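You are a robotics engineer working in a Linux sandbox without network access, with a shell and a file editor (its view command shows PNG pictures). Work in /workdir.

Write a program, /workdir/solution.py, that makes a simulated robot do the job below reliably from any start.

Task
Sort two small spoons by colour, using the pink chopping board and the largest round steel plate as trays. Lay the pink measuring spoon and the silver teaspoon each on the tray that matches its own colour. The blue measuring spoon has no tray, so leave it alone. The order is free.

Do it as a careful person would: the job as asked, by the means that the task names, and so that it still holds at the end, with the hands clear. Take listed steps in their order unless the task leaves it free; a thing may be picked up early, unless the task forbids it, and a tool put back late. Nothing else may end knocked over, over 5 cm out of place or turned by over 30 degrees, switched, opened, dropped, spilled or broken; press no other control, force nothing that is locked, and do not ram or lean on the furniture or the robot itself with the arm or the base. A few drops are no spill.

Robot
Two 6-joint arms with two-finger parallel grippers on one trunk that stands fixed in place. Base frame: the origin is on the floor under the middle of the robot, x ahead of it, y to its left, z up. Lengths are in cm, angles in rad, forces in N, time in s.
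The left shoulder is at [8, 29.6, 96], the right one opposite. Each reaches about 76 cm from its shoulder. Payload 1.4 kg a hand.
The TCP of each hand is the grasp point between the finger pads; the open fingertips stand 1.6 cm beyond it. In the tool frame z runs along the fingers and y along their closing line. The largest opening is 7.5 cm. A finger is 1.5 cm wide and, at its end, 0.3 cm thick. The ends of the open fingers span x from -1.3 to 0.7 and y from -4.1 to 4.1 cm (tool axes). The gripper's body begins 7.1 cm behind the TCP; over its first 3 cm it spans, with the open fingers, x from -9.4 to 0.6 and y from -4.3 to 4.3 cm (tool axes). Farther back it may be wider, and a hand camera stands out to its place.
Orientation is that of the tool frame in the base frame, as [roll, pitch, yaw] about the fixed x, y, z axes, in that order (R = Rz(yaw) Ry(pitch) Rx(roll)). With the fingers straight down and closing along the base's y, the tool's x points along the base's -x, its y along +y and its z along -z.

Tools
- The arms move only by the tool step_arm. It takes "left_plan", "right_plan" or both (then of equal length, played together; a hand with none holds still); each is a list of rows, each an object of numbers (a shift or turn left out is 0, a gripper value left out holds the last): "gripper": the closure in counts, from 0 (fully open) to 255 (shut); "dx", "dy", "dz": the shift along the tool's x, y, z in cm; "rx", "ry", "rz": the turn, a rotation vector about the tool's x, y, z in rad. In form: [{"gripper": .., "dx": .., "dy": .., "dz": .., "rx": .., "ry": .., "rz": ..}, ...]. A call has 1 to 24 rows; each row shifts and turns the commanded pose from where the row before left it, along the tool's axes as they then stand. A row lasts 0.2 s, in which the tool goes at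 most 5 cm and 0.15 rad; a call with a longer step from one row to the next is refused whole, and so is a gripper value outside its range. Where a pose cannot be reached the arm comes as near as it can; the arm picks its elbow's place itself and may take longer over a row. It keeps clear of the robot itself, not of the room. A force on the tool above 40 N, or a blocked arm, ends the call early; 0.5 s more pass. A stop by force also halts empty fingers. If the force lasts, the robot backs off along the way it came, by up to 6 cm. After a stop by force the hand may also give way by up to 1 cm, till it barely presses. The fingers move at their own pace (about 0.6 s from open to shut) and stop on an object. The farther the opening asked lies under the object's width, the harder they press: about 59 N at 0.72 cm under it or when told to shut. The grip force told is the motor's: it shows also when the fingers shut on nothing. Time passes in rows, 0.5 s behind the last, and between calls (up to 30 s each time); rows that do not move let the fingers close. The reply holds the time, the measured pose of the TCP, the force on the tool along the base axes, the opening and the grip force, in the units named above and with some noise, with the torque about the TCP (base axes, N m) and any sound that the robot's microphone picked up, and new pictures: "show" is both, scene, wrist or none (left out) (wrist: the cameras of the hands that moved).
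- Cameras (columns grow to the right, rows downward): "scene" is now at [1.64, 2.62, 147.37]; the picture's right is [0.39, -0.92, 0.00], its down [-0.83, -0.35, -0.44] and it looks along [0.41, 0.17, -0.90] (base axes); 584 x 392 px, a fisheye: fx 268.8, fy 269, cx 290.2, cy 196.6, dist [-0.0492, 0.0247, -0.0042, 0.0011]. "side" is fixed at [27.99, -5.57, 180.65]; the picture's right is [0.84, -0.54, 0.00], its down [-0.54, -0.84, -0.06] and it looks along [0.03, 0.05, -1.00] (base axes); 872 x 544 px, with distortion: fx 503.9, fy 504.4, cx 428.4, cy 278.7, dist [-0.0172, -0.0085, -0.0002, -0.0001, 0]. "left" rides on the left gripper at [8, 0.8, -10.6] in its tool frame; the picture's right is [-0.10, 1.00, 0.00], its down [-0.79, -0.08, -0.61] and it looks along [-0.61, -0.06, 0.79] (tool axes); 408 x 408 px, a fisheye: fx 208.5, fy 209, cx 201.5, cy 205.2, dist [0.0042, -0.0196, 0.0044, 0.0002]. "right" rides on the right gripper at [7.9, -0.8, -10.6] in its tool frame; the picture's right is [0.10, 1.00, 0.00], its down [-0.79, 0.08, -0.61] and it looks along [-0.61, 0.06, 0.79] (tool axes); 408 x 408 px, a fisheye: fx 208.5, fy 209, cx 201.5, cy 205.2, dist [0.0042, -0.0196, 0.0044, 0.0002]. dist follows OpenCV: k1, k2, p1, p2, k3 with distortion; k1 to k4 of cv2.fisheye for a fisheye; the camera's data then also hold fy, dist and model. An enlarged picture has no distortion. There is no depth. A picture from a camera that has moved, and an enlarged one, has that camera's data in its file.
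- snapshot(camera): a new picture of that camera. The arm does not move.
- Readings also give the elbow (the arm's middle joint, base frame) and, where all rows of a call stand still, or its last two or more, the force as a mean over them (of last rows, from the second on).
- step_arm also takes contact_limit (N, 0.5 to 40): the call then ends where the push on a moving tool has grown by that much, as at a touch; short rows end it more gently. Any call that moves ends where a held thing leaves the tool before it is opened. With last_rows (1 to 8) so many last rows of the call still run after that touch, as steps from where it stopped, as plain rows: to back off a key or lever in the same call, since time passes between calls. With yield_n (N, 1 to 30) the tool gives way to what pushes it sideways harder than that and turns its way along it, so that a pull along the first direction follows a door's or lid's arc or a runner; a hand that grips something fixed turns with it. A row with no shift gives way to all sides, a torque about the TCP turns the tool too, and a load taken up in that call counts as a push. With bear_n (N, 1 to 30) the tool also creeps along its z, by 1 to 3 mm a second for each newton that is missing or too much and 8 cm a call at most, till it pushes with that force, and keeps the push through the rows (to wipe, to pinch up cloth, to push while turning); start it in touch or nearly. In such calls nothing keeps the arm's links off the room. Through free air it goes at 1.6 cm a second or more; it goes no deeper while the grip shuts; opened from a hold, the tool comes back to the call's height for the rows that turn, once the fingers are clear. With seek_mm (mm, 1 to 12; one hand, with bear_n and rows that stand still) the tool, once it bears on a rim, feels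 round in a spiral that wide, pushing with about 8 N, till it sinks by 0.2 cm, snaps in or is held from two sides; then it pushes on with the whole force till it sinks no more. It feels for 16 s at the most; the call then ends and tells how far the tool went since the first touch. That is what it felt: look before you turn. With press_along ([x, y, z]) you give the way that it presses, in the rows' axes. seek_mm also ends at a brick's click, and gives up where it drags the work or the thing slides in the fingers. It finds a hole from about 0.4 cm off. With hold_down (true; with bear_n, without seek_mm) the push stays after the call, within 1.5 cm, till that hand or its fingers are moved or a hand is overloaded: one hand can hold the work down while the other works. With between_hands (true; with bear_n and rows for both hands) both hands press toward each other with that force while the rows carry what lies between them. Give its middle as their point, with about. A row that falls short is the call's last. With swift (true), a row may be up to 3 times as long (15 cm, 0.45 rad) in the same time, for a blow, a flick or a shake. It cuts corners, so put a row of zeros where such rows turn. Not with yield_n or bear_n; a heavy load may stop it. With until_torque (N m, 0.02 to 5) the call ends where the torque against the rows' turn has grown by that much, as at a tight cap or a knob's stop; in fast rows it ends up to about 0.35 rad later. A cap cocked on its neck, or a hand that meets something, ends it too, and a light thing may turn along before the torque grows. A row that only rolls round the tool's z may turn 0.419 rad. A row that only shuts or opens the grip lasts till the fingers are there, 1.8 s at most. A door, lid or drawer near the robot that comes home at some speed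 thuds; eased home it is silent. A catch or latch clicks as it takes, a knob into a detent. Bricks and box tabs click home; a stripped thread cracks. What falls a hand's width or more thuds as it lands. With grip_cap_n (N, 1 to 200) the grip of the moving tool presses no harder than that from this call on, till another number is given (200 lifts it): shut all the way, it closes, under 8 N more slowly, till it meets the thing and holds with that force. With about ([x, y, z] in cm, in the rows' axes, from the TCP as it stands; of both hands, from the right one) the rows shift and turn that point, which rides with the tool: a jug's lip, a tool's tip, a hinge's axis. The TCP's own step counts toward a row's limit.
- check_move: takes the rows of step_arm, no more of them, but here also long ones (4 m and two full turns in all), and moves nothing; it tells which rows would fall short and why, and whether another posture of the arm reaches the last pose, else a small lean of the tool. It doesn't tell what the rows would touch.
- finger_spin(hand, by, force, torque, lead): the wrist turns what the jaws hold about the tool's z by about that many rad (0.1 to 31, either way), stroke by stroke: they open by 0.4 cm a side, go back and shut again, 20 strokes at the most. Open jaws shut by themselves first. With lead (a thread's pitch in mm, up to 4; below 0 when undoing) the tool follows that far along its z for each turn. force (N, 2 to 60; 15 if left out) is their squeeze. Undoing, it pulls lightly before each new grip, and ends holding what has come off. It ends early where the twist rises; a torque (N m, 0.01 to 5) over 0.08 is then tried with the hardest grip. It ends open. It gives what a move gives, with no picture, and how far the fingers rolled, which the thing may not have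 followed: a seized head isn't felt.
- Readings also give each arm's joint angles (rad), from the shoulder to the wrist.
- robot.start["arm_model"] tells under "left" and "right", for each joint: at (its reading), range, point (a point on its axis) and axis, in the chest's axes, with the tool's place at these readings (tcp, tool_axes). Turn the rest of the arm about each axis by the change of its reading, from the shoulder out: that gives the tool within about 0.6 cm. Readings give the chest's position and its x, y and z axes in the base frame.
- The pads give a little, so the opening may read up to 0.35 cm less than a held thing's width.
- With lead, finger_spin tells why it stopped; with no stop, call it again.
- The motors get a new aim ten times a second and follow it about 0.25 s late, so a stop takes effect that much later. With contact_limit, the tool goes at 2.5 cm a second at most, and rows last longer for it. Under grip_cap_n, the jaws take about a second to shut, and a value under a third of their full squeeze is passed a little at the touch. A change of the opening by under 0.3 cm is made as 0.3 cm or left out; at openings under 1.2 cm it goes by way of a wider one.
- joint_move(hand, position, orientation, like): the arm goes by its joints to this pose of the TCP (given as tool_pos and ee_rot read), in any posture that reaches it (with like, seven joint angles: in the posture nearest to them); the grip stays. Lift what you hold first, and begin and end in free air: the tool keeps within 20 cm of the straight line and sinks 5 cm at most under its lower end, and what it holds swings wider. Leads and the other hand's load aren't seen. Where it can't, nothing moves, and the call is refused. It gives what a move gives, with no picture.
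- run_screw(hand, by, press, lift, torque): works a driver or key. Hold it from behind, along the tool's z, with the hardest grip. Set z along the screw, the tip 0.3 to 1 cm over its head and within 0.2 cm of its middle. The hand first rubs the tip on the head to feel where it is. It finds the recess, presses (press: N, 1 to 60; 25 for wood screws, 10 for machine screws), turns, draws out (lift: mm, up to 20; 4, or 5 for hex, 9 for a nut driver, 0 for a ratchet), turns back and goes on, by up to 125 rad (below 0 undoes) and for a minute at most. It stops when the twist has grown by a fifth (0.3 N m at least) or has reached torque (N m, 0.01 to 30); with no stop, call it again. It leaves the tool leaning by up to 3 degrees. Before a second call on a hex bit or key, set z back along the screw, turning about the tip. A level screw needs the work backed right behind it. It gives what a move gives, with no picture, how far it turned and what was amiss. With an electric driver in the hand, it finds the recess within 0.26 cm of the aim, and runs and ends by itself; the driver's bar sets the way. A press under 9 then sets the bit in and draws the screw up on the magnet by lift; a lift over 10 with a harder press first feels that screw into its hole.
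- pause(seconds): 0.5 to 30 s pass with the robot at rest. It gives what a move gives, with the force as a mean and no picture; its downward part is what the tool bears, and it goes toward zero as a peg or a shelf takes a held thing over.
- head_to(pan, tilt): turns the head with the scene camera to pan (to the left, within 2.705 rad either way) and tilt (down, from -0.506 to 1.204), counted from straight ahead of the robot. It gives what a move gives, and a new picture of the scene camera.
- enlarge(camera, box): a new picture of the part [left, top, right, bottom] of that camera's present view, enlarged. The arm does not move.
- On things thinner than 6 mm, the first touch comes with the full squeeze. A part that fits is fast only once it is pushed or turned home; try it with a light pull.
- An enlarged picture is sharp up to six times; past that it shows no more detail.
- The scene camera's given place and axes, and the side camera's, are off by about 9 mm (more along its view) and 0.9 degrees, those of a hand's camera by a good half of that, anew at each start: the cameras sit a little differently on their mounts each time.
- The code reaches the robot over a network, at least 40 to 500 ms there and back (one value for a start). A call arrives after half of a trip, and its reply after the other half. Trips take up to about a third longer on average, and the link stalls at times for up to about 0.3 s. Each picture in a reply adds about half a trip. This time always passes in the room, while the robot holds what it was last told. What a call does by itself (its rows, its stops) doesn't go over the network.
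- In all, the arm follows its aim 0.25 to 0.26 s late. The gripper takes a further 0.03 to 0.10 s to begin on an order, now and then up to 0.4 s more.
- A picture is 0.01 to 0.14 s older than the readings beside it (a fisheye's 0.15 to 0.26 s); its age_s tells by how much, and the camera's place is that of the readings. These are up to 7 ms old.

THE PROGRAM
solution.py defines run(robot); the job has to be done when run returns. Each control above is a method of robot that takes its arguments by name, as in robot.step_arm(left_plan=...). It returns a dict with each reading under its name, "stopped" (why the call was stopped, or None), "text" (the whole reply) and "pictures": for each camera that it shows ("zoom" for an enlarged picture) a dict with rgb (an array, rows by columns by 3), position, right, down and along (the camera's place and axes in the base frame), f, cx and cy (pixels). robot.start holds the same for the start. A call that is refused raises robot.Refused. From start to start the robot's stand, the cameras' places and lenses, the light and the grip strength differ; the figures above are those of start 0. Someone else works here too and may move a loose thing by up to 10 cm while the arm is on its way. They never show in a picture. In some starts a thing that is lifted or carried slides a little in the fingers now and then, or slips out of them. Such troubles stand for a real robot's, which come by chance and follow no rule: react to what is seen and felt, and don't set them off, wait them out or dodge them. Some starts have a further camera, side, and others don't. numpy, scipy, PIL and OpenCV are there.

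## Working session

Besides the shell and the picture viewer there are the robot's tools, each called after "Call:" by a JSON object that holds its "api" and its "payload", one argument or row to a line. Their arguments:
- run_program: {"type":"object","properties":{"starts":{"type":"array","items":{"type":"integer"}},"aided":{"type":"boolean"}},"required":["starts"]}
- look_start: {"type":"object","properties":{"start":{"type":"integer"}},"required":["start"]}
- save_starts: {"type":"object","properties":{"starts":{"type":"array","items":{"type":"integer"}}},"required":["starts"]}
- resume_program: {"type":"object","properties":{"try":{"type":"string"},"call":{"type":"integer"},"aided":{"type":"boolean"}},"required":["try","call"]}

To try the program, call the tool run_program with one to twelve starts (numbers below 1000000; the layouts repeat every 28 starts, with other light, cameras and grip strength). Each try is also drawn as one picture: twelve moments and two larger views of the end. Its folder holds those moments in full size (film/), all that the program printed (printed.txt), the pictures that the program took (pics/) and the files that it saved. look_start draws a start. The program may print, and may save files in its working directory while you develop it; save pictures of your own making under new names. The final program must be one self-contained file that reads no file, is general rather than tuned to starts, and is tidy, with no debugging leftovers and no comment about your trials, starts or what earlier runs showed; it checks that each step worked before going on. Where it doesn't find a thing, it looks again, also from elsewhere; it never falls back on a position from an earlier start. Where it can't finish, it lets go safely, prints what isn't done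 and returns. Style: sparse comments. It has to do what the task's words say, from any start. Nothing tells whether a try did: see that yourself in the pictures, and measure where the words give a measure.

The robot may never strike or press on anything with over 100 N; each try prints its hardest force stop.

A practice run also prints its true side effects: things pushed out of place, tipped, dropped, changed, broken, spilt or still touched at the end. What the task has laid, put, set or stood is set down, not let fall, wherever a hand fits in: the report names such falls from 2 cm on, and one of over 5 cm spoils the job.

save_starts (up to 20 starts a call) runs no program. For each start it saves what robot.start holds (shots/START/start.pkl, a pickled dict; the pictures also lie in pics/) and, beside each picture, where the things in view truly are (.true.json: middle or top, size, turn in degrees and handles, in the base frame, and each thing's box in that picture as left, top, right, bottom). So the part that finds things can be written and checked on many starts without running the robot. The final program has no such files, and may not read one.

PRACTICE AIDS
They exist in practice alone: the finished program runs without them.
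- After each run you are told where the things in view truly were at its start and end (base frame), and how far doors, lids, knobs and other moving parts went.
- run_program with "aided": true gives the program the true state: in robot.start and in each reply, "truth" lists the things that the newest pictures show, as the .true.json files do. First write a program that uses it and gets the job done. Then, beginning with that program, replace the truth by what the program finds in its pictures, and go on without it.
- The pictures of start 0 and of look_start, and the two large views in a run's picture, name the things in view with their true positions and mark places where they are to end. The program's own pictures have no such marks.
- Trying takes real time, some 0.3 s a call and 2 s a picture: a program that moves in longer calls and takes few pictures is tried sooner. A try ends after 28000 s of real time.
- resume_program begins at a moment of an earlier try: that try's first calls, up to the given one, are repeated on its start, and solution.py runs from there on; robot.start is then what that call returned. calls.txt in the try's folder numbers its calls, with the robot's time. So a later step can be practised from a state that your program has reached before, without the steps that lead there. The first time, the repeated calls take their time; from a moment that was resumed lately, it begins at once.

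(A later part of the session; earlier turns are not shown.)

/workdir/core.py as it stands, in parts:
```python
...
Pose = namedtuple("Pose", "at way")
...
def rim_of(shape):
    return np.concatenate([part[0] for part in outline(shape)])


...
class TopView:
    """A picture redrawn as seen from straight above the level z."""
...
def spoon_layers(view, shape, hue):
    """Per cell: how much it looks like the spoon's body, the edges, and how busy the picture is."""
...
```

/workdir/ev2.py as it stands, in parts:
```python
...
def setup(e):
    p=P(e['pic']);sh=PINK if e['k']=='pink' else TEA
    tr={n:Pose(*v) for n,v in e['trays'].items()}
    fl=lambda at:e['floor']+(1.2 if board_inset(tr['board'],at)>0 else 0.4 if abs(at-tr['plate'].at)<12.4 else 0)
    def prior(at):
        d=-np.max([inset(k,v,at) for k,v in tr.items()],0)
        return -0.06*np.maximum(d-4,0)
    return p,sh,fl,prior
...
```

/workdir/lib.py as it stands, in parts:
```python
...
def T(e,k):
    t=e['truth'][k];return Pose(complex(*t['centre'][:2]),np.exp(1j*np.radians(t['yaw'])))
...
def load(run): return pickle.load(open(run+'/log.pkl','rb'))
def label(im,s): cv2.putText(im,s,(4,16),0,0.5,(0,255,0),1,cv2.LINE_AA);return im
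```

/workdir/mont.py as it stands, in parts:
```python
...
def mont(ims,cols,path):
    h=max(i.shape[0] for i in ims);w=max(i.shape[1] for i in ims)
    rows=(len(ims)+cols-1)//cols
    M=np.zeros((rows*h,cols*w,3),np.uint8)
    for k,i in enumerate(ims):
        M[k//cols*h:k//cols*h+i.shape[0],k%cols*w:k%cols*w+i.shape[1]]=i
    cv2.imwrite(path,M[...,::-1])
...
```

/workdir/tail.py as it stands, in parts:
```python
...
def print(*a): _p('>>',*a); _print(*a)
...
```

```bash
cd /workdir && sed -n 520,1200p core.py
```

```text
            stalls = stalls + 1 if before - self.tip[2] < 0.1 else 0
            if stalls >= (2 if self.tip[2] < floor + 1 else 3 if self.tip[2] < floor + 1.8 else 5):
                contact = self.tip[2]
                eased = self.shift(0.4 * stalls * UP, 0.5)
                return eased and (self.tip[2] < contact + 0.2 or self.shift((contact - self.tip[2] - 0.2) * UP, 0.3))
        return False

    def open_to(self, gap):
        if abs(gap - self.gap) > 0.3:
            self.play([{"gripper": int(255 * (1 - min(gap / 7.5, 1)))}, {}, {}])

    def shut(self):
        return self.play([{"gripper": 255}] + [{}] * 6, grip_cap_n=GRIP_FORCE)

    def park(self):
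        side = 1 if self.hand == "left" else -1
        if self.tip[2] < 97 and self.bend(point(flat(self.tip), 98), self.aim[1]):
            self.move(point(flat(self.tip), 98))
        return self.move(np.array([24.0, 44.0 * side, 98.0]), hand_frame(np.exp(0.3j * side), 0.25), 4.0)


# The job

class Job:
    def __init__(self, robot):
        self.robot = robot
        self.arm = Arm(robot, "left")
        self.trays, self.spoons = {}, {}
        self.counter = self.hue = None
        self.mount, self.tilt = np.zeros(3), np.zeros(3)
        self.hold = None

    def surface(self, at):
        if board_inset(self.trays["board"], at) > 0:
            return "board"
        return "plate" if abs(at - self.trays["plate"].at) < PLATE_RADIUS else "counter"

    def floor(self, at):
        return self.counter + FLOOR[self.surface(at)]

    def is_level(self, at):
        return max(inset(tray, pose, at) for tray, pose in self.trays.items()) > 2

    def is_placed(self, shape):
        """Whether a spoon lies wholly on its tray and clear of the other."""
        rim = self.spoons[shape].at + self.spoons[shape].way * rim_of(shape)
        return (inset(shape.tray, self.trays[shape.tray], rim).min() > 0
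                and np.abs(rim[:, None] - self.others(shape)).min() > 0.8)

    def prior(self, shape, at):
        """Other cutlery lies about, so places far from the trays and from the last sighting count less."""
        distance = -np.max([inset(tray, pose, at) for tray, pose in self.trays.items()], 0)
        if shape in self.spoons:
            distance = np.minimum(distance, np.abs(at - self.spoons[shape].at) - 8)
        return -0.06 * np.maximum(distance - 2, 0)

    # Looking

    def head_picture(self):
        """An enlarged picture of both trays, the height of the counter in it and the trays' poses."""
        for pan, tilt in ((0.1, 1.0), (0.5, 0.9), (-0.4, 0.9), (0.1, 0.7), (0.1, 1.2)):
            wide = Picture(self.robot.head_to(pan=pan, tilt=tilt)["pictures"]["scene"])
            found = find_whole_board(wide)
            plate = found and find_plate(wide, found[0].at, 45, found[1] - FLOOR["board"])
            if not plate:
                continue
            middle = (found[0].at + plate.at) / 2
            ring = middle + (abs(plate.at - middle) + 21) * np.exp(2j * np.pi * np.arange(24) / 24)
            pixels = wide.project(point(ring, found[1]))
            box = np.clip([pixels.min(0), pixels.max(0)], 0, wide.clear.shape[::-1]).ravel()
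            picture = Picture(self.robot.enlarge(camera="scene", box=[int(v) for v in box])["pictures"]["zoom"])
            found = find_whole_board(picture)
            plate = found and find_plate(picture, plate.at, 14, found[1] - FLOOR["board"])
            if plate:
                return picture, found[1] - FLOOR["board"], {"board": found[0], "plate": plate}
        raise Trouble("the board and the plate were not both found")

    def survey(self):
        """Tells, for each spoon that the head camera sees, whether it lies on its tray."""
        picture, counter, self.trays = self.head_picture()
        if self.hue is None:
            self.counter = counter
        middle, seen = np.mean([tray.at for tray in self.trays.values()]), []
        for shape in SPOONS:
            spoon, score = find_spoon(picture, shape, board_hue(picture), middle, 30,
                                      lambda at: counter + FLOOR[self.surface(at)], lambda at: self.prior(shape, at))
            if score > HEAD_SCORE:
                self.spoons[shape] = spoon
                seen.append(shape)
        return {shape: self.is_placed(shape) for shape in seen}

    def hand_picture(self):
        self.arm.play([{}, {}], show="wrist")
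        picture = Picture(self.arm.reply["pictures"][self.arm.hand])
        picture.position += self.arm.frame @ self.mount
        picture.clear[cv2.dilate(finger_mask(picture, self.arm), np.ones((5, 5), np.uint8)) > 0] = 0
        picture.tilt(self.arm.tip, self.tilt)
        return picture

    def calibrate(self):
        """Learns the hand camera's mounting from the fingertips, and the hand's tilt and height from the board."""
        self.arm.open_to(WIDE)
        for aside in (3, -4, 0, 7, -7):
            board, top = self.trays["board"], self.counter + FLOOR["board"]
            way = board.way * np.sign((board.way / self.outward(board.at)).real)
            self.travel(board.at - way * (11 + 1j * aside), top + 9, way, LEANS[0])
            mount = mount_error(self.hand_picture(), self.arm)
            if mount is not None:
                self.mount += mount
            picture = self.hand_picture()
            self.see_tray(picture, "board")
            fit = fit_board(picture, board_rays(picture), self.trays["board"], top, self.arm.tip, [6, 0.2, 0.2])
            if fit:
                self.trays["board"], self.counter = fit[0], fit[1] - FLOOR["board"]
                self.tilt += fit[2]
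                if mount is not None:
                    self.hue = board_hue(picture)
                    return
        raise Trouble("the hand camera could not be calibrated on the board")

    def see_tray(self, picture, tray):
        if tray == "board":
            pose = find_board(picture, self.trays[tray], self.counter + FLOOR[tray])
        else:
            pose = find_plate(picture, self.trays[tray].at, 13, self.counter)
        if pose:
            self.trays[tray] = pose
        return bool(pose)

    def see_trays(self, picture, near):
        for tray in self.trays:
            if inset(tray, self.trays[tray], near) > -7:
                self.see_tray(picture, tray)

    def track(self, picture, shape, reach):
        spoon, score = track_spoon(picture, shape, self.hue, self.spoons[shape], reach, self.floor)
        if score < HAND_SCORE:
            raise Trouble(f"the {shape.name} is not where it was seen")
        self.spoons[shape] = spoon
        return spoon

    def search(self, shape):
        """Looks for a spoon with the hand camera: where it last was, then over both trays."""
        board, plate = self.trays["board"], self.trays["plate"]
        places = [self.spoons[shape].at] if shape in self.spoons else []
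        self.arm.open_to(7.0)
        for at in places + [plate.at, (plate.at + board.at) / 2, board.at - 8j * board.way, board.at + 8j * board.way]:
            for swing in (0, -0.7):
                way = self.outward(at) * np.exp(1j * swing)
                self.travel(at - 3 * way, self.counter + 9, way, LEANS[0])
                picture = self.hand_picture()
                self.see_trays(picture, at)
                spoon, score = find_spoon(picture, shape, self.hue, at, 9, self.floor, lambda at: self.prior(shape, at))
                if score > HAND_SCORE + 0.03:
                    self.spoons[shape] = spoon
                    return True
        return False

    # Moving

    def outward(self, at):
        offset = at - flat(self.arm.pivots[0])
        return offset / abs(offset)

    def frame(self, way, lean):
        return turn(-self.tilt) @ hand_frame(way, lean)

    def choose(self, options):
        """The cheapest (cost, at, way, lean, ...) in reach; a stretched arm moves unsteadily and costs extra."""
        best, least = None, np.inf
        for cost, at, way, lean, *rest in sorted(options, key=lambda option: option[0])[:1500]:
            if cost >= least:
                break
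            bend = min(self.arm.bend(point(at, self.counter + z), self.frame(way, lean)) for z in (4.5, -1))
            cost += 15 * max(EASY_BEND - bend, 0)
            if bend and cost < least:
                best, least = (at, way, lean, *rest), cost
        return best

    def travel(self, at, z, way, lean):
        """Takes the empty hand to a place above the things, leaning farther or stopping short where it must."""
        if abs(at - flat(self.arm.tip)) > 1.5:
            self.arm.rise(self.counter + CARRY_HEIGHT)
        for short in np.arange(0, 12, 1.5):
            tip = point(at - short * self.outward(at), z)
            for more in np.radians([0, 3, 6, 9]):
                if self.arm.bend(tip, self.frame(way, lean + more)):
                    if not self.arm.move(tip, self.frame(way, lean + more)):
                        raise Trouble("the arm was stopped on its way")
                    return
        raise Trouble("a place is out of reach")

    def others(self, shape):
        """The outline of the other spoon."""
        return np.concatenate([[np.inf]] + [spoon.at + spoon.way * rim_of(other)
                                            for other, spoon in self.spoons.items() if other is not shape])

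    def grasp_cost(self, shape, at, way, opening):
        """Rates what the fingers sweep as they shut; they must keep off the plate's wall, which moves the plate."""
        sweep = at + way * (np.array([[-0.6], [0.5], [1.6]]) + 1j * np.linspace(-1, 1, 9) * (opening / 2 + 0.4)).ravel()
        radius = np.abs(sweep - self.trays["plate"].at)
        room = np.maximum(PLATE_FLOOR_RADIUS - radius, radius - PLATE_RADIUS - 0.3).min()
        on_edge = np.mean(np.abs(board_inset(self.trays["board"], sweep)) < 0.5)
        on_other = np.mean(np.abs(sweep[:, None] - self.others(shape)).min(1) < 0.6)
        return np.inf if room < 0 else 4 * max(1.2 - room, 0) + 4 * on_edge + 25 * on_other + 1.5 * (opening < WIDE)

    def plan_grasp(self, shape):
        """A place on the handle, and the hand's direction, lean and opening."""
        spoon, options = self.spoons[shape], []
        for along, way, opening in product(np.arange(-5.5, 1.6, 0.5), (spoon.way, -spoon.way), (WIDE, NARROW)):
            at = spoon.at + along * spoon.way - 0.4 * way
            swing = np.angle(self.outward(at) / way)
            if abs(swing) > 1.9:
                continue
            for askew in np.unique(np.clip(swing, [0, -0.25], [0, 0.25])):
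                hand = way * np.exp(1j * askew)
                cost = self.grasp_cost(shape, at, hand, opening) + abs(along + 0.5) + 10 * abs(askew) + abs(swing)
                options += [(cost + 12 * (lean - LEANS[0]), at, hand, lean, opening) for lean in LEANS]
        grasp = self.choose(options)
        if not grasp:
            raise Trouble(f"the fingers cannot get at the {shape.name}")
        return grasp

    def approach(self, shape):
        """Comes down over the handle in stages, planning anew wherever the spoon is not as last seen."""
        low = False
        for _ in range(8):
            expected = self.spoons[shape]
            at, way, lean, opening = self.plan_grasp(shape)
            self.arm.open_to(opening)
            self.travel(at - (0 if low else 3) * way, self.floor(at) + (3 if low else 7.5), way, lean)
            picture = self.hand_picture()
            self.see_trays(picture, at)
            spoon = self.track(picture, shape, 9)
            grip = (at - expected.at) / expected.way
            if (low and abs(spoon.at - expected.at) < 2 and abs(spoon.way - expected.way) < 0.15
                    and self.grasp_cost(shape, spoon.at + grip * spoon.way, way, opening) < np.inf):
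                return at, way, lean, grip
            low = abs(spoon.at - expected.at) < 4
        raise Trouble(f"the {shape.name} did not stay in place")

    def pick(self, shape):
        """Closes in on the handle by sight, feels for the surface and grips."""
        def miss():
            return (flat(arm.tip) - self.spoons[shape].at - grip * self.spoons[shape].way) / way

        arm = self.arm
        at, way, lean, grip = self.approach(shape)
        for _ in range(4):
            error = miss()
            if abs(error.real) < 1.2 and abs(error.imag) < 0.4:
                break
            if not arm.shift(point(-way * (0.7 * error.real * (abs(error.real) > 1.2) + 1j * error.imag), 0), 0.6):
                raise Trouble("the arm was stopped on its way")
            self.track(self.hand_picture(), shape, 3)
        if not arm.touch_down(self.floor(at)):
            raise Trouble("no surface was felt under the fingers")
        if abs(arm.tip[2] - self.floor(at)) < 1.5 and self.is_level(at):
            self.counter += arm.tip[2] - self.floor(at)
        self.track(self.hand_picture(), shape, 3)
        if abs(miss().real) > 2.5 or abs(miss().imag) > 1:
            raise Trouble(f"the fingers missed the {shape.name}")
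        arm.shut()
        if not EMPTY_GAP < arm.gap < shape.widest_grip:
            self.let_go()
            raise Trouble(f"the fingers did not shut on the handle of the {shape.name}")
        spoon = self.spoons[shape]
        held = Pose(((spoon.at - flat(arm.tip)) / way).real, np.sign((spoon.way / way).real))
        self.hold = Hold(shape, held, flat(arm.tip), way, lean)

    def plan_spot(self):
        """A place for the fingertips and the hand's direction that lay the held spoon on a free part of its tray."""
        shape, held, _, way, lean = self.hold
        tray = self.trays[shape.tray]
        steps = np.arange(-12, 12.1, 1.0)
        middles = tray.at + (steps + 1j * steps[:, None]).ravel()
        options = []
        for swing in np.radians([0, -15, 15, -30, 30, -50, 50, -75, 75]):
            new_way = way * np.exp(1j * swing)
            rim = middles[:, None] + new_way * held.way * rim_of(shape)[::3]
            margin = inset(shape.tray, tray, rim).min(1)
            room = np.abs(rim[..., None] - self.others(shape)[::3]).min((1, 2))
            cost = (0.3 * np.abs(middles - tray.at) + 3 * np.maximum(3 - margin, 0) + 2 * abs(swing)
                    + np.maximum(6 - room, 0) + 20 * (room < 1.5))
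            options += [(cost[i], middles[i] - new_way * held.at, new_way, lean) for i in np.flatnonzero(margin > 0.5)]
        spot = self.choose(options)
        if not spot:
            raise Trouble(f"no free place on the {shape.tray} is in reach")
        return spot[:2]

    def held_pose(self):
        way = -flat(self.arm.frame[:, 0]) / abs(flat(self.arm.frame[:, 0]))
        return Pose(flat(self.arm.tip) + way * self.hold.pose.at, way * self.hold.pose.way)

    def let_go(self):
        if self.hold:
            self.spoons[self.hold.shape], self.hold = self.held_pose(), None
        self.arm.open_to(self.arm.gap + 1.0)
        self.arm.open_to(max(self.arm.gap, NARROW))
        self.arm.rise(self.counter + CARRY_HEIGHT)

    def check_hold(self, moved=True):
        if not moved:
            self.arm.play([{}] * 3)
        if self.arm.gap < EMPTY_GAP:
            name = self.hold.shape.name
            self.let_go()
            raise Trouble(f"the {name} slipped out of the fingers")
        if not moved:
            raise Trouble("a move with a spoon in hand did not end as planned")

    def crossing(self, start, end):
        """Waypoints that take a spoon end first over the plate's rim; sideways it could fall in behind the rim."""
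        plate, (shape, held, _, way, lean) = self.trays["plate"], self.hold
        path = np.linspace(start, end, 40)
        path = path[np.abs(np.abs(path - plate.at) - PLATE_RADIUS) < 5]
        if len(path) == 0 or abs(path[-1] - path[0]) < 3:
            return []
        across = (path.mean() - plate.at) / abs(path.mean() - plate.at)
        ways = [(abs(askew), sign * across * np.exp(1j * askew)) for sign in (1, -1) for askew in np.arange(-4, 5) / 5]
        for _, way in sorted(ways, key=lambda item: 4 * item[0] ** 2 + abs(np.angle(item[1] / self.outward(start)))):
            if all(self.arm.bend(point(at, self.counter + CARRY_HEIGHT), self.frame(way, lean)) for at in path[[0, -1]]):
                return [(path[0], way), (path[-1], way)]
        return []

    def carry(self, end, end_way):
        """Carries the spoon just high enough to clear the plate's rim."""
        arm, z = self.arm, self.counter + CARRY_HEIGHT
        self.check_hold(arm.rise(z))
        for at, way in self.crossing(flat(arm.aim[0]), end) + [(end, end_way)]:
            start, frame = flat(arm.aim[0]), arm.aim[1]
            spin = turn_of(frame.T @ self.frame(way, self.hold.lean))
            count = int(max(abs(at - start) / 4, np.linalg.norm(spin) / 0.4)) + 1
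            for part in np.arange(1, count + 1) / count:
                sag = z - arm.tip[2]
                height = arm.aim[0][2] + np.clip(0.7 * sag, -0.6, 0.8) * (abs(sag) > 0.3)
                self.check_hold(arm.move(point(start + part * (at - start), height), frame @ turn(part * spin), 1.5))

    def place(self):
        """Sets the held spoon down; the tray is checked by sight before lowering and before letting go."""
        tray = self.hold.shape.tray
        at, way = self.plan_spot()
        lowered = False
        for _ in range(8):
            if lowered:
                self.check_hold(self.arm.touch_down(self.floor(at)))
            else:
                self.carry(at, way)
            picture, expected = self.hand_picture(), self.trays[tray]
            self.check_hold()
            if not self.see_tray(picture, tray) and not lowered:
                raise Trouble(f"the {tray} is not where it was seen")
            if abs(self.trays[tray].at - expected.at) > 2:
                at, way = self.plan_spot()
                lowered = False
            elif lowered:
                return self.let_go()
            else:
                lowered = True
        raise Trouble(f"the {tray} did not stay in place")

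    def withdraw(self):
        """Puts a spoon that is still held back where it was taken from, and takes the hand away."""
        arm = self.arm
        if self.hold:
            self.carry(self.hold.taken_at, self.hold.way)
            self.check_hold(arm.touch_down(self.floor(self.hold.taken_at)))
            self.let_go()
        if self.counter is not None and arm.tip[2] < self.counter + 8:
            arm.rise(self.counter + CARRY_HEIGHT)
            arm.shift(point(-3 * self.outward(flat(arm.tip)), 6))
        arm.park()

    def sort(self):
        """Returns the spoons that are not seen on their trays at the end."""
        Arm(self.robot, "right").park()
        left, tries = list(SPOONS), dict.fromkeys(SPOONS, 0)
        for _ in range(2 * TRIES + 2):
            try:
                self.withdraw()
                placed = self.survey()
                left = [shape for shape in SPOONS if not placed.get(shape)]
                if left and self.hue is None:
                    self.calibrate()
                for shape in left:
                    if shape not in placed and tries[shape] <= TRIES:
                        if self.search(shape):
                            placed[shape] = self.is_placed(shape)
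                        else:
                            tries[shape] += 3
                left = [shape for shape in SPOONS if not placed.get(shape)]
                if all(tries[shape] >= TRIES for shape in left):
                    break
                for shape in left:
                    if shape in placed and tries[shape] < TRIES:
                        tries[shape] += 1
                        self.pick(shape)
                        self.place()
                        break
            except (Trouble, self.robot.Refused) as trouble:
                print(f"Looking again: {trouble}.")
        try:
            self.withdraw()
        except (Trouble, self.robot.Refused) as trouble:
            print(f"Not done: the hand is not clear, as {trouble}.")
        return left


def run(robot):
    left = Job(robot).sort()
    for shape in left:
        print(f"Not done: the {shape.name} is not seen on the {shape.tray}.")
    if not left:
        print("Done: both spoons lie on their trays.")
```

```bash
cd /workdir && cat tail.py && cat tail_drop.py && cat lib.py && cat mkdata.py && cat ev5.py && cat ev2.py && cat ev3.py && cat an29.py && ls data | wc -l && ls runs | tail -30
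```

```text
import pickle as _pk, copy as _cp, time as _tm
np.set_printoptions(precision=2, suppress=True, linewidth=200)
_LOG=[];_TH={};_T=[0.0];_OUT=[]
_KEY={('measuring spoon',13.5):'pink',('teaspoon',14.0):'tea',('chopping board',22.0):'board',('large steel plate',25.0):'plate',('measuring spoon',9.5):'blue'}
def _p(*a): _OUT.append('%6.1f '%_T[0]+' '.join(str(x) for x in a))
_print=print
def print(*a): _p('>>',*a); _print(*a)
def _f(p): return 'None' if not p else '(%.1f %.1f %.0f)'%(p.at.real,p.at.imag,np.degrees(np.angle(p.way)))
def _e(p,k):
    if not p or k not in _TH: return ''
    t=_TH[k];w=np.exp(1j*np.radians(t['yaw']));d=(p.at-complex(*t['centre'][:2]))/w
    return 'err(%.1f %.1f %.0f)'%(d.real,d.imag,np.degrees(np.angle(p.way/w)))
def _note(r):
    _T[0]=r.get('time_s',_T[0])
    if r.get('pictures'):
        for t in r.get('truth') or []:
            k=_KEY.get((t['name'],t.get('size',[0])[0]))
            if k:
                if k not in _TH or np.linalg.norm(np.array(_TH[k]['centre'])-t['centre'])>0.25: _p('      TRUTH',k,t['centre'],t['yaw'],t['tilt'],t['foot_top_z'])
                _TH[k]=t
class _Proxy:
    def __init__(s,r): s._r=r;s.start=r.start;s.Refused=r.Refused;s.n=0;_note(r.start)
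    def __getattr__(s,n):
        def f(**k):
            r=getattr(s._r,n)(**k);s.n+=1;_note(r)
            if n=='step_arm':
                h='left' if 'left_plan' in k else 'right'
                tip=np.array(r[h+'_tool_pos'])+Rotation.from_euler('xyz',r[h+'_ee_rot']).as_matrix()@TIP
                _p('   #%d'%s.n,h[0],len(k[h+'_plan']),tip,'F',r[h+'_force'],'gap',r[h+'_finger_gap'],r[h+'_grasp_force'],r['stopped'] or '',[(a,r[a]) for a in r if 'reach' in a or 'sound' in a or 'heard' in a] or '')
            return r
        return f
_LOWFS=find_spoon
def _wrap(name,rep):
    f=globals()[name]
    def g(*a,**k):
        t=_tm.time();o=f(*a,**k);rep(a,o,'%.1fs'%(_tm.time()-t));return o
    globals()[name]=g
def _pic(p): return dict(p.__dict__)
def _rs(a,o,t):
    k='pink' if a[1] is PINK else 'tea'
    _p('spoon',k,'zoom' if a[0].fisheye is None else 'hand',_f(o[0]),'%.2f'%o[1],_e(o[0],k),t)
    J=_J[0]
    _LOG.append(dict(kind='spoon',t=_T[0],k=k,pic=_pic(a[0]),hue=a[2],near=a[3],reach=a[4],floor=a[5](a[3])-FLOOR[J.surface(a[3])],trays={n:tuple(v) for n,v in J.trays.items()},out=(tuple(o[0]) if o[0] else None,o[1]),truth=_cp.deepcopy(_TH),holding=bool(J.hold),last={n.name:tuple(v) for n,v in J.spoons.items()},tip=J.arm.tip))
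def _rp(a,o,t):
    _p('plate',_f(o),_e(o,'plate'),t)
    _LOG.append(dict(kind='plate',t=_T[0],pic=_pic(a[0]),near=a[1],reach=a[2],floor=a[3],out=o and tuple(o),truth=_cp.deepcopy(_TH),holding=bool(_J[0].hold)))
def _rb(a,o,t):
    _p('board',*((_f(o[0]),_e(o[0],'board'),'z %.2f'%o[1],np.degrees(o[2])) if o else (None,)),t)
    _LOG.append(dict(kind='board',t=_T[0],pic=_pic(a[0]),guess=tuple(a[2]),z=a[3],pivot=a[4],slack=a[5],out=o and (tuple(o[0]),o[1],o[2]),truth=_cp.deepcopy(_TH),holding=bool(_J[0].hold)))
def _rf(a,o,t):
    _p('board~',_f(o),_e(o,'board'),t)
    _LOG.append(dict(kind='board~',t=_T[0],pic=_pic(a[0]),near=tuple(a[1]),z=a[2],out=o and tuple(o),truth=_cp.deepcopy(_TH),holding=bool(_J[0].hold)))
_wrap('find_board',_rf);_wrap('find_spoon',_rs);_wrap('find_plate',_rp);_wrap('fit_board',_rb)
def _rt(a,o,t):
    k='pink' if a[1] is PINK else 'tea'
    _p('track',k,_f(o[0]),'%.2f'%o[1],_e(o[0],k),t)
    J=_J[0]
    _LOG.append(dict(kind='spoon',track=tuple(a[3]),t=_T[0],k=k,pic=_pic(a[0]),hue=a[2],near=a[3].at,reach=a[4],floor=J.counter,trays={n:tuple(v) for n,v in J.trays.items()},out=(tuple(o[0]) if o[0] else None,o[1]),truth=_cp.deepcopy(_TH),holding=bool(J.hold),tip=J.arm.tip))
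_wrap('track_spoon',_rt)
_wrap('mount_error',lambda a,o,t:_p('mount',o))
_J=[None]
def _meth(name):
    f=getattr(Job,name)
    def g(s,*a,**k):
        _J[0]=s;_p(name.upper(),*[x.name for x in a if isinstance(x,Shape)]);t=_tm.time();o=f(s,*a,**k)
        if name.startswith('plan'):_p('  plan',np.round(o[0],1),np.round(np.degrees(np.angle(o[1]))),np.degrees(o[2:3]),o[3:],'%.1fs'%(_tm.time()-t))
        if name=='crossing':_p('  cross',[(np.round(a,1),round(np.degrees(np.angle(w)))) for a,w in o])
        return o
    setattr(Job,name,g)
for _n in('survey','calibrate','pick','place','plan_grasp','plan_spot','let_go','withdraw','carry','search','crossing'):_meth(_n)
_run=run
def run(robot):
    try: _run(_Proxy(robot))
    finally:
        open('trace.txt','w').write('\n'.join(_OUT)+'\n')
        _pk.dump(_LOG,open('log.pkl','wb'))

_RNG=np.random.default_rng(int(_tm.time()*1000)%100000)
def _truth(shape):
    t=_TH['pink' if shape is PINK else 'tea'];return Pose(complex(*t['centre'][:2]),np.exp(1j*np.radians(t['yaw'])))
def _bad(p,t):
    d=(p.at-t.at)/t.way;return abs(d.real)>4 or abs(d.imag)>3 or abs(np.angle(p.way/t.way))>0.2
_TS=track_spoon
def track_spoon(pic,shape,*a):
    o=_TS(pic,shape,*a);t=_truth(shape)
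    if _bad(o[0],t):
        _p('ORACLE track wrong');return t,1
    if o[1]<HAND_SCORE:
        _p('ORACLE track weak');return o[0],1
    return o
def _survey(s):
    try: placed=s.survey()
    except Trouble as t: print(t);placed={}
    for sh in SPOONS:
        if sh not in placed or _bad(s.spoons[sh],_truth(sh)):
            _p('ORACLE survey',sh.name);s.spoons[sh]=_truth(sh)
_DROP=[None]
_MV=Arm.move
def _move(a,tip,frame=None,step=3.0):
    s=_J[0]
    if s and s.hold and _DROP[0] and step==1.5:
        r0,r1=(abs(flat(p)-s.trays['plate'].at) for p in (a.aim[0],tip))
        if (r0-_DROP[0])*(r1-_DROP[0])<0:
            f=(r0-_DROP[0])/(r0-r1);_DROP[0]=None
            _MV(a,a.aim[0]+f*(tip-a.aim[0]),a.aim[1]@turn(f*turn_of(a.aim[1].T@frame)),step)
            _p('DROP',s.hold.shape.name,'r %.1f'%abs(flat(a.tip)-s.trays['plate'].at))
            a.open_to(1.9);s.let_go();raise Trouble('dropped')
    return _MV(a,tip,frame,step)
Arm.move=_move
def _drops(s,shape,n):
    for i in range(n):
        for k in range(4):
            try:
                s.withdraw();_survey(s)
                if s.hue is None:s.calibrate()
                r=abs(s.spoons[shape].at-s.trays['plate'].at)
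                s.pick(shape)
                if k==0:
                    _DROP[0]=_RNG.uniform(5.5,18)
                    if r<12: 
                        _TT=shape.tray
                        s.hold=s.hold._replace(shape=shape._replace(tray='board'));own=s.spoons.pop(shape)
                        try: at,way=s.plan_spot()
                        finally: s.hold=s.hold._replace(shape=shape);s.spoons[shape]=own
                    else:
                        s.hold=s.hold._replace(shape=shape._replace(tray='plate'));own=s.spoons.pop(shape)
                        try: at,way=s.plan_spot()
                        finally: s.hold=s.hold._replace(shape=shape);s.spoons[shape]=own
                    s.carry(at,way);_DROP[0]=None
                s.place();break
            except Trouble as t: print('trouble',t);_DROP[0]=None
def _sort(s):
    Arm(s.robot,'right').park()
    _drops(s,TEA,2);_drops(s,PINK,2)
    s.withdraw();_survey(s)
    return []
Job.sort=_sort
import pickle,sys,time,glob
import numpy as np,cv2
import core
from core import *
from mont import mont
np.set_printoptions(precision=2,suppress=True,linewidth=200)
def P(d):
    p=Picture.__new__(Picture);p.__dict__.update(d);return p
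def T(e,k):
    t=e['truth'][k];return Pose(complex(*t['centre'][:2]),np.exp(1j*np.radians(t['yaw'])))
def err(p,t):
    if not p:return 'None'
    d=(p.at-t.at)/t.way;return '(%.1f %.1f %.0f)'%(d.real,d.imag,np.degrees(np.angle(p.way/t.way)))
def load(run): return pickle.load(open(run+'/log.pkl','rb'))
def label(im,s): cv2.putText(im,s,(4,16),0,0.5,(0,255,0),1,cv2.LINE_AA);return im
import glob,pickle,sys,os,numpy as np
os.makedirs('data',exist_ok=True)
for d in sorted(glob.glob('runs/0*')):
    n=d.split('/')[1]
    if int(n[:3])<8 or os.path.exists('data/'+n+'.pkl') or not os.path.exists(d+'/log.pkl'):continue
    L=[e for e in pickle.load(open(d+'/log.pkl','rb')) if e['kind']=='spoon' and e['k'] in e['truth']]
    out=[];seen=set()
    for e in L:
        t=e['truth'][e['k']]
        key=(e['k'],e['pic']['fisheye'] is None,tuple(np.round(np.array(t['centre'])/1.5)),tuple(np.round(e['pic']['position']/1.5)))
        if key in seen:continue
        seen.add(key);out.append(e)
    pickle.dump(out,open('data/'+n+'.pkl','wb'));print(n,len(L),len(out))
from lib import *
from ev2 import setup
from multiprocessing import Pool
def one(f):
    R=[];rng=np.random.default_rng(0)
    for e in pickle.load(open(f,'rb')):
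        p,sh,fl,prior=setup(e);t=T(e,e['k'])
        if p.fisheye is None or abs(flat(e['tip'])-t.at)>7:continue
        h=e['tip'][2]-fl(t.at);reach=9 if h>5 else 3
        o=Pose(*e['out'][0]);base=o.at if abs(o.at-t.at)<3.5 else t.at
        x=Pose(base+(1.5 if h>5 else .6)*complex(*rng.normal(size=2)),t.way*np.exp(0.04j*rng.normal()))
        c,s=track_spoon(p,sh,e['hue'],x,reach,fl)
        F=[]
        for off in (-10j,10j,9):
            c2,s2=track_spoon(p,sh,e['hue'],Pose(t.at+off*t.way*(1.3 if h>5 else .7),t.way),reach,fl)
            d=(c2.at-t.at)/t.way
            if abs(d.imag)>2.5 or abs(d.real)>4:F.append((s2,err(c2,t)))
        R.append((f[5:-4],e['t'],e['k'],'high' if h>5 else 'low',s,(c.at-t.at)/t.way,np.degrees(np.angle(c.way/t.way)),max(F,default=(-1,''))))
    return R
if __name__=='__main__':
    with Pool(2) as pool:R=sum(pool.map(one,sorted(glob.glob('data/%s*.pkl'%(sys.argv[1] if len(sys.argv)>1 else ''))),1),[])
    G={}
    for r in R:
        G.setdefault(r[2:4],[]).append((r[4],r[5].real,r[5].imag,r[6],r[7][0]))
        if r[4]<0.5 or r[7][0]>0.4 or abs(r[6])>6:print(r[0],r[1],r[2:4],'%.2f'%r[4],np.round(r[5],1),round(r[6]),'false %.2f'%r[7][0],r[7][1])
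    for g,v in sorted(G.items()):
        v=np.array(v);print(g,len(v),'score',np.percentile(v[:,0],[0,10,50]),'along',np.percentile(v[:,1],[0,50,100]),'deg',np.percentile(v[:,3],[0,50,100]),'false',np.percentile(v[:,4],[50,90,100]))
from lib import *
from multiprocessing import Pool
cv2.setNumThreads(1)
def setup(e):
    p=P(e['pic']);sh=PINK if e['k']=='pink' else TEA
    tr={n:Pose(*v) for n,v in e['trays'].items()}
    fl=lambda at:e['floor']+(1.2 if board_inset(tr['board'],at)>0 else 0.4 if abs(at-tr['plate'].at)<12.4 else 0)
    def prior(at):
        d=-np.max([inset(k,v,at) for k,v in tr.items()],0)
        return -0.06*np.maximum(d-4,0)
    return p,sh,fl,prior
def one(f):
    R=[]
    for e in pickle.load(open(f,'rb')):
        if KS and e['k'] not in KS:continue
        p,sh,fl,prior=setup(e);t=T(e,e['k']);zoom=p.fisheye is None
        near=e['near'] if zoom or abs(e['near']-t.at)<11 else t.at+3
        C=list(spoon_candidates(p,sh,e['hue'],near,30 if zoom else 11.5,np.exp(2j*np.pi*np.arange(72)/72),fl,prior))
        R.append(dict(f=f[5:-4],t=e['t'],k=e['k'],zoom=zoom,h=e['tip'][2]-fl(t.at),truth=t,on='board' if e['truth'][e['k']]['centre'][2]>77.6 else 'plate',C=[(c,s,w,prior(c.at)) for c,s,w in C]))
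    return R
KS=sys.argv[1].split(',') if len(sys.argv)>1 else None
if __name__=='__main__':
    fs=sorted(glob.glob('data/%s*.pkl'%(sys.argv[2] if len(sys.argv)>2 else '')))
    with Pool(2) as pool:R=sum(pool.map(one,fs,1),[])
    pickle.dump(R,open('ev2.pkl','wb'))
from lib import *
R=pickle.load(open('ev2.pkl','rb'))
def sc(s,w):return 0.5*s.mean()+0.5*s[1:].min()
G={}
for r in R:
    t=r['truth'];tr=[];fa=[]
    for c,s,w,pr in r['C']:
        d=(c.at-t.at)/t.way
        if abs(d.real)<4 and abs(d.imag)<2.5 and abs(c.way-t.way)<0.2: tr.append((sc(s,w)+pr,c,s,w))
        else: fa.append((sc(s,w)+pr,c,s,w))
    bt=max(tr,key=lambda x:x[0]) if tr else (-1,None,None,None);bf=max(fa,key=lambda x:x[0]) if fa else (-1,None,None,None)
    off=[x for x in fa if abs(((x[1].at-t.at)/t.way).imag)>2.5 or abs(x[1].at-t.at)>9]
    g=(r['k'],r['on'],'zoom' if r['zoom'] else 'high' if r['h']>5 else 'low')
    G.setdefault(g,[]).append((bt[0],bf[0],max([x[0] for x in off],default=-1)))
    if bt[0]<bf[0]+0.1 or bt[0]<0.25: print(r['f'],'%.0f'%r['t'],g,'true %.2f'%bt[0],err(bt[1],t),bt[2],'false %.2f'%bf[0],err(bf[1],t),bf[2])
for g,v in sorted(G.items()):
    v=np.array(v);print(g,len(v),'true',np.percentile(v[:,0],[0,10,50]),'false',np.percentile(v[:,1],[50,90,100]),'elsewhere',np.percentile(v[:,2],[50,90,100]))
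from lib import *
# picture + top view with truth (green) and found (blue) for logged spoon searches
ims=[]
for a in sys.argv[1:]:
    run,ts=a.split(':');L=[e for e in load('runs/'+run) if e['kind']=='spoon']
    for t in ts.split(','):
        k='pink' if t[-1]=='p' else 'tea';t=float(t.rstrip('p'))
        e=min((e for e in L if e['k']==k),key=lambda e:abs(e['t']-t));p=P(e['pic']);tr=T(e,k)
        im=p.rgb.copy();o=Pose(*e['out'][0]);z=e['truth'][k]['centre'][2]
        if p.fisheye is None:
            c=p.project(point(tr.at,z)).astype(int);h=90
            im=cv2.copyMakeBorder(im,h,h,h,h,0)[c[1]:c[1]+2*h,c[0]:c[0]+2*h]
        else: im=im[0:300,54:354]
        ims.append(label(cv2.resize(im,(400,400),interpolation=cv2.INTER_CUBIC),'%s %.0f %.2f %s'%(run[9:],e['t'],e['out'][1],err(o,tr))))
mont(ims,4,'v/a.png')
43
009_start8
009_start9
010_start0
010_start1
010_start11
010_start12
010_start14
010_start15
010_start16
010_start17
010_start18
010_start19
010_start20
010_start21
011_start17
011_start21
011_start22
011_start23
011_start24
011_start25
011_start26
011_start27
012_start14
012_start28
012_start29
012_start30
012_start31
012_start32
012_start33
012_start34
```

```bash
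cd /workdir && cat mont.py && time python3 ev5.py > /tmp/ev5_base.txt; tail -8 /tmp/ev5_base.txt; wc -l /tmp/ev5_base.txt; python3 - <<'E'
import pickle,glob,collections
c=collections.Counter()
for f in sorted(glob.glob('data/*.pkl')):
    for e in pickle.load(open(f,'rb')):
        c[(f[5:8],e['k'],e['pic']['fisheye'] is None)]+=1
print(sorted(c.items()))
E
```

```text
import pickle,sys,cv2,numpy as np
def mont(ims,cols,path):
    h=max(i.shape[0] for i in ims);w=max(i.shape[1] for i in ims)
    rows=(len(ims)+cols-1)//cols
    M=np.zeros((rows*h,cols*w,3),np.uint8)
    for k,i in enumerate(ims):
        M[k//cols*h:k//cols*h+i.shape[0],k%cols*w:k%cols*w+i.shape[1]]=i
    cv2.imwrite(path,M[...,::-1])
if __name__=='__main__':
    for a in range(0,36,9):
        ims=[]
        for s in range(a,a+9):
            st=pickle.load(open(f'shots/{s}/start.pkl','rb'))
            im=st['pictures']['scene']['rgb'].copy()
            cv2.putText(im,str(s),(5,25),0,0.8,(0,255,0),2)
            ims.append(im)
        mont(ims,3,f'v/scene{a}.png')
012_start34 222.8 ('tea', 'high') 0.38 (0.8+0.5j) 3 false 0.29 (-6.8 10.2 -2)
012_start34 225.4 ('tea', 'low') 0.42 (0.4+0.4j) 2 false -1.00 
012_start34 227.6 ('tea', 'low') 0.41 (0.4+0.4j) 2 false -1.00 
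012_start34 240.9 ('tea', 'low') 0.42 (0.5+0.4j) 2 false 0.38 (4.1 -19.6 7)
('pink', 'high') 86 score [0.06 0.6  0.75] along [-5.69  0.12 10.61] deg [-23.74  -3.14  18.99] false [0.16 0.34 0.49]
('pink', 'low') 190 score [0.12 0.64 0.77] along [-1.22  0.14 11.54] deg [-27.86  -2.19  25.2 ] false [-1.    0.16  0.68]
('tea', 'high') 143 score [0.19 0.29 0.77] along [-4.12  0.17  4.76] deg [-11.6   -0.3   24.97] false [0.3  0.38 0.55]
('tea', 'low') 313 score [0.17 0.26 0.56] along [-6.85  0.07  6.98] deg [-19.45   0.04  29.24] false [-1.    0.38  0.52]
239 /tmp/ev5_base.txt
[(('008', 'pink', False), 12), (('008', 'pink', True), 9), (('008', 'tea', False), 63), (('008', 'tea', True), 8), (('009', 'pink', False), 39), (('009', 'pink', True), 31), (('009', 'tea', False), 47), (('009', 'tea', True), 29), (('010', 'pink', False), 40), (('010', 'pink', True), 32), (('010', 'tea', False), 114), (('010', 'tea', True), 41), (('011', 'pink', False), 80), (('011', 'pink', True), 45), (('011', 'tea', False), 152), (('011', 'tea', True), 58), (('012', 'pink', False), 110), (('012', 'pink', True), 48), (('012', 'tea', False), 144), (('012', 'tea', True), 45)]
real	3m40.934s
user	7m5.314s
sys	0m10.015s
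```

View /workdir/v/a.png

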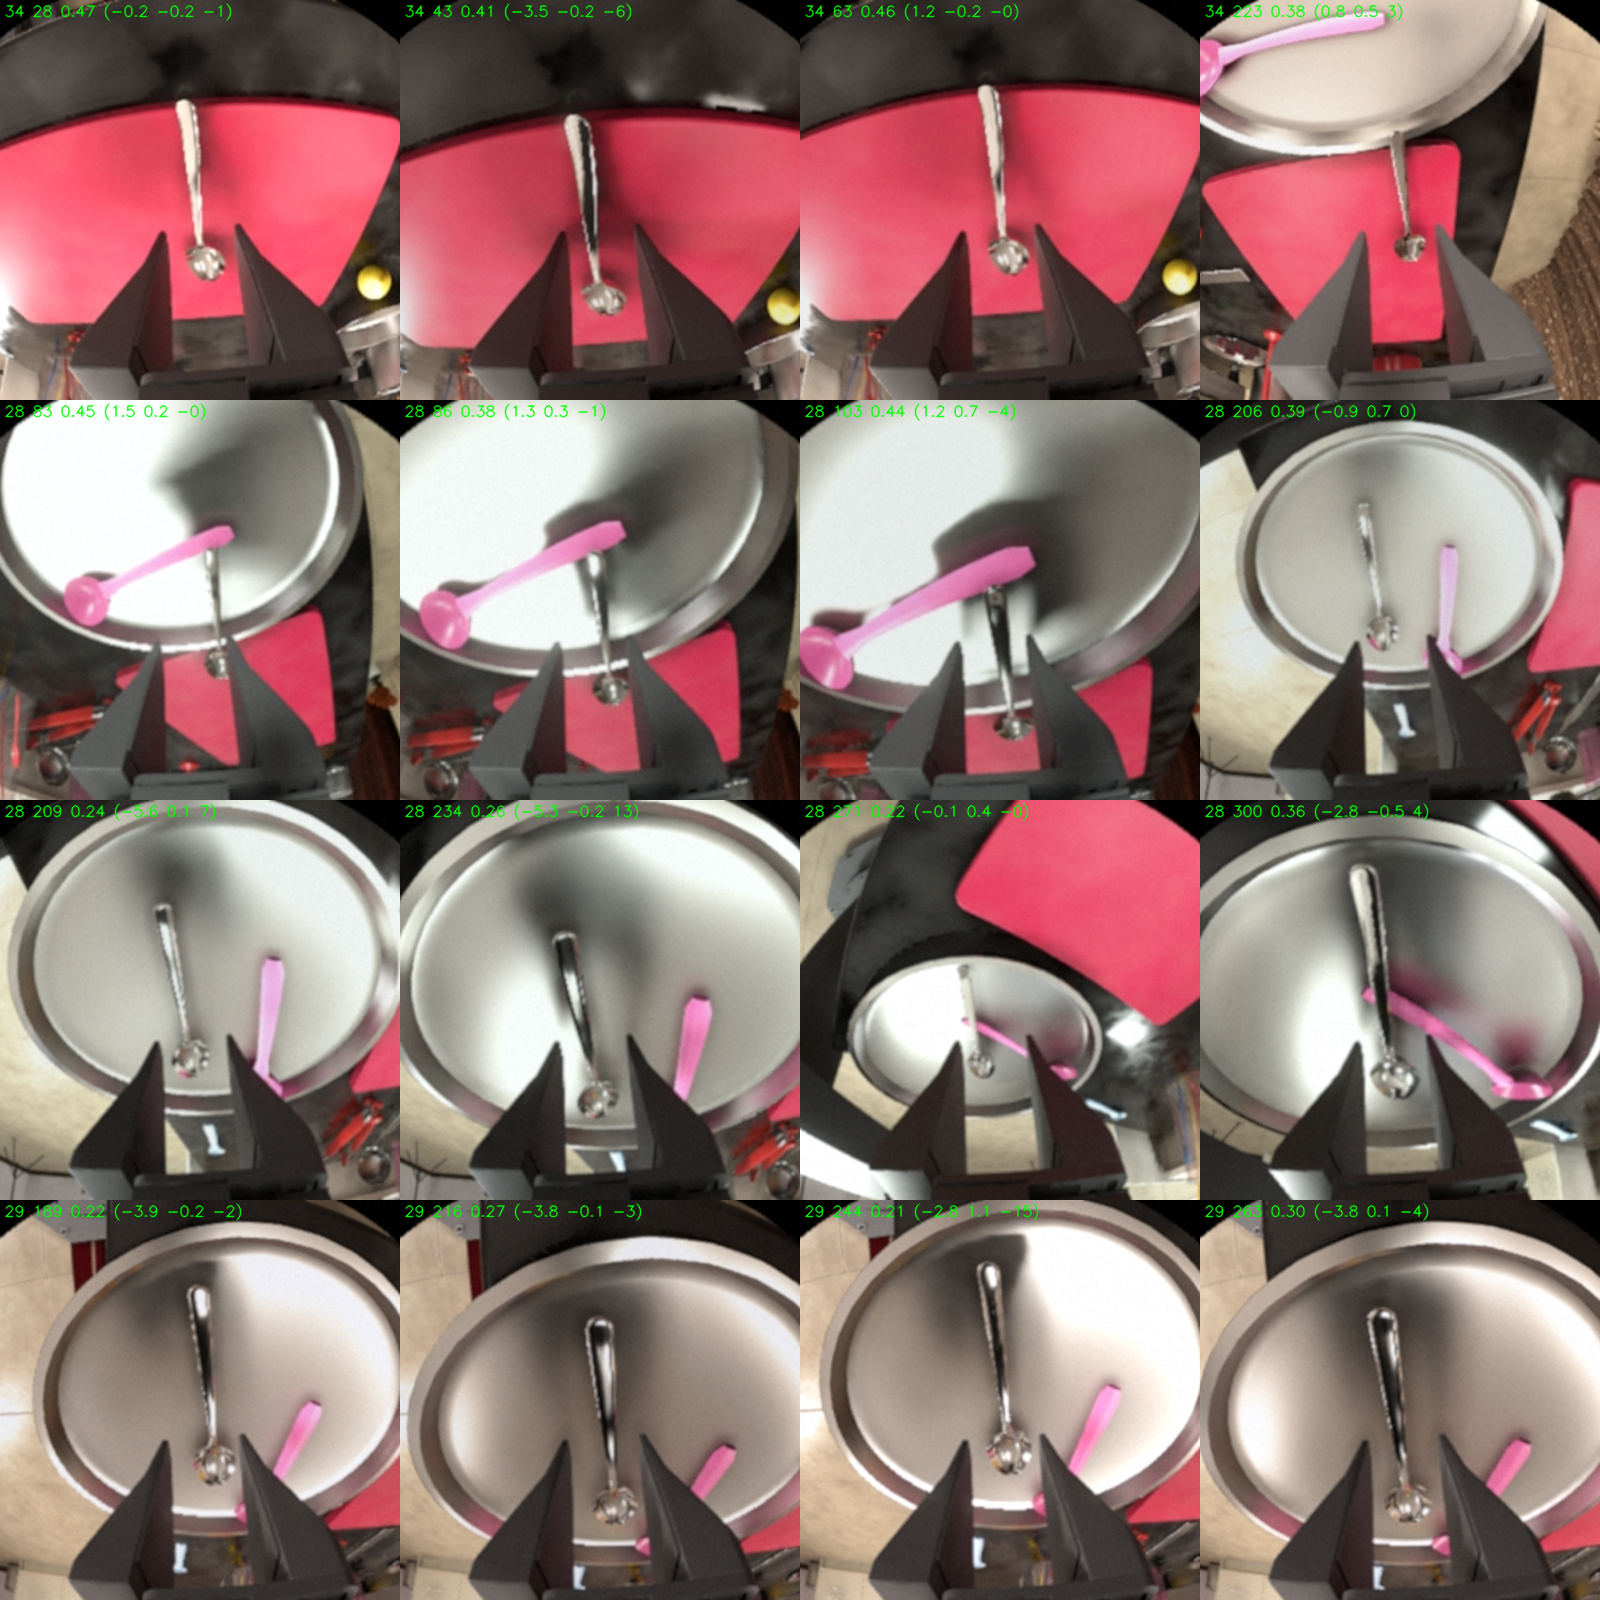

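```bash
cd /workdir && cat > an30.py <<'E'
from lib import *
from ev2 import setup
ims=[]
for a in sys.argv[1:]:
    run,ts=a.split(':');L=[e for e in load('runs/'+run) if e['kind']=='spoon']
    for t in ts.split(','):
        k='pink' if t[-1]=='p' else 'tea';t=float(t.rstrip('p'))
        e=min((e for e in L if e['k']==k),key=lambda e:abs(e['t']-t));p,sh,fl,prior=setup(e);tr=T(e,k)
        z=fl(tr.at)+sh.rise/2
        v=TopView(p,tr.at,13,z);v.seen*=v.sharpness>0.13
        b,ed,bu=spoon_layers(v,sh,e['hue'])
        im=v.rgb.copy()
        o=Pose(*e['out'][0])
        for pose,col in ((tr,(0,255,0)),(o,(0,0,255))):
            for q in (pose.at+pose.way*rim_of(sh)-v.corner)/v.CELL: cv2.circle(im,(int(q.real),int(q.imag)),0,col,-1)
        g=lambda x:np.repeat((np.clip(x,0,1)*255).astype(np.uint8)[...,None],3,2)
        ims+=[label(cv2.resize(x,(390,390)),s) for x,s in ((im,'%s %.0f z%.1f tz%.1f cam%.1f'%(run[9:],e['t'],z,e['truth'][k]['centre'][2],p.position[2])),(g(b),'body'),(g(np.abs(ed)),'edges'))]
mont(ims,6,'v/b.png')
E
python3 an30.py 012_start29:189,216 012_start28:209,234,300,103 012_start34:43,223
```

```text
(no output)
```

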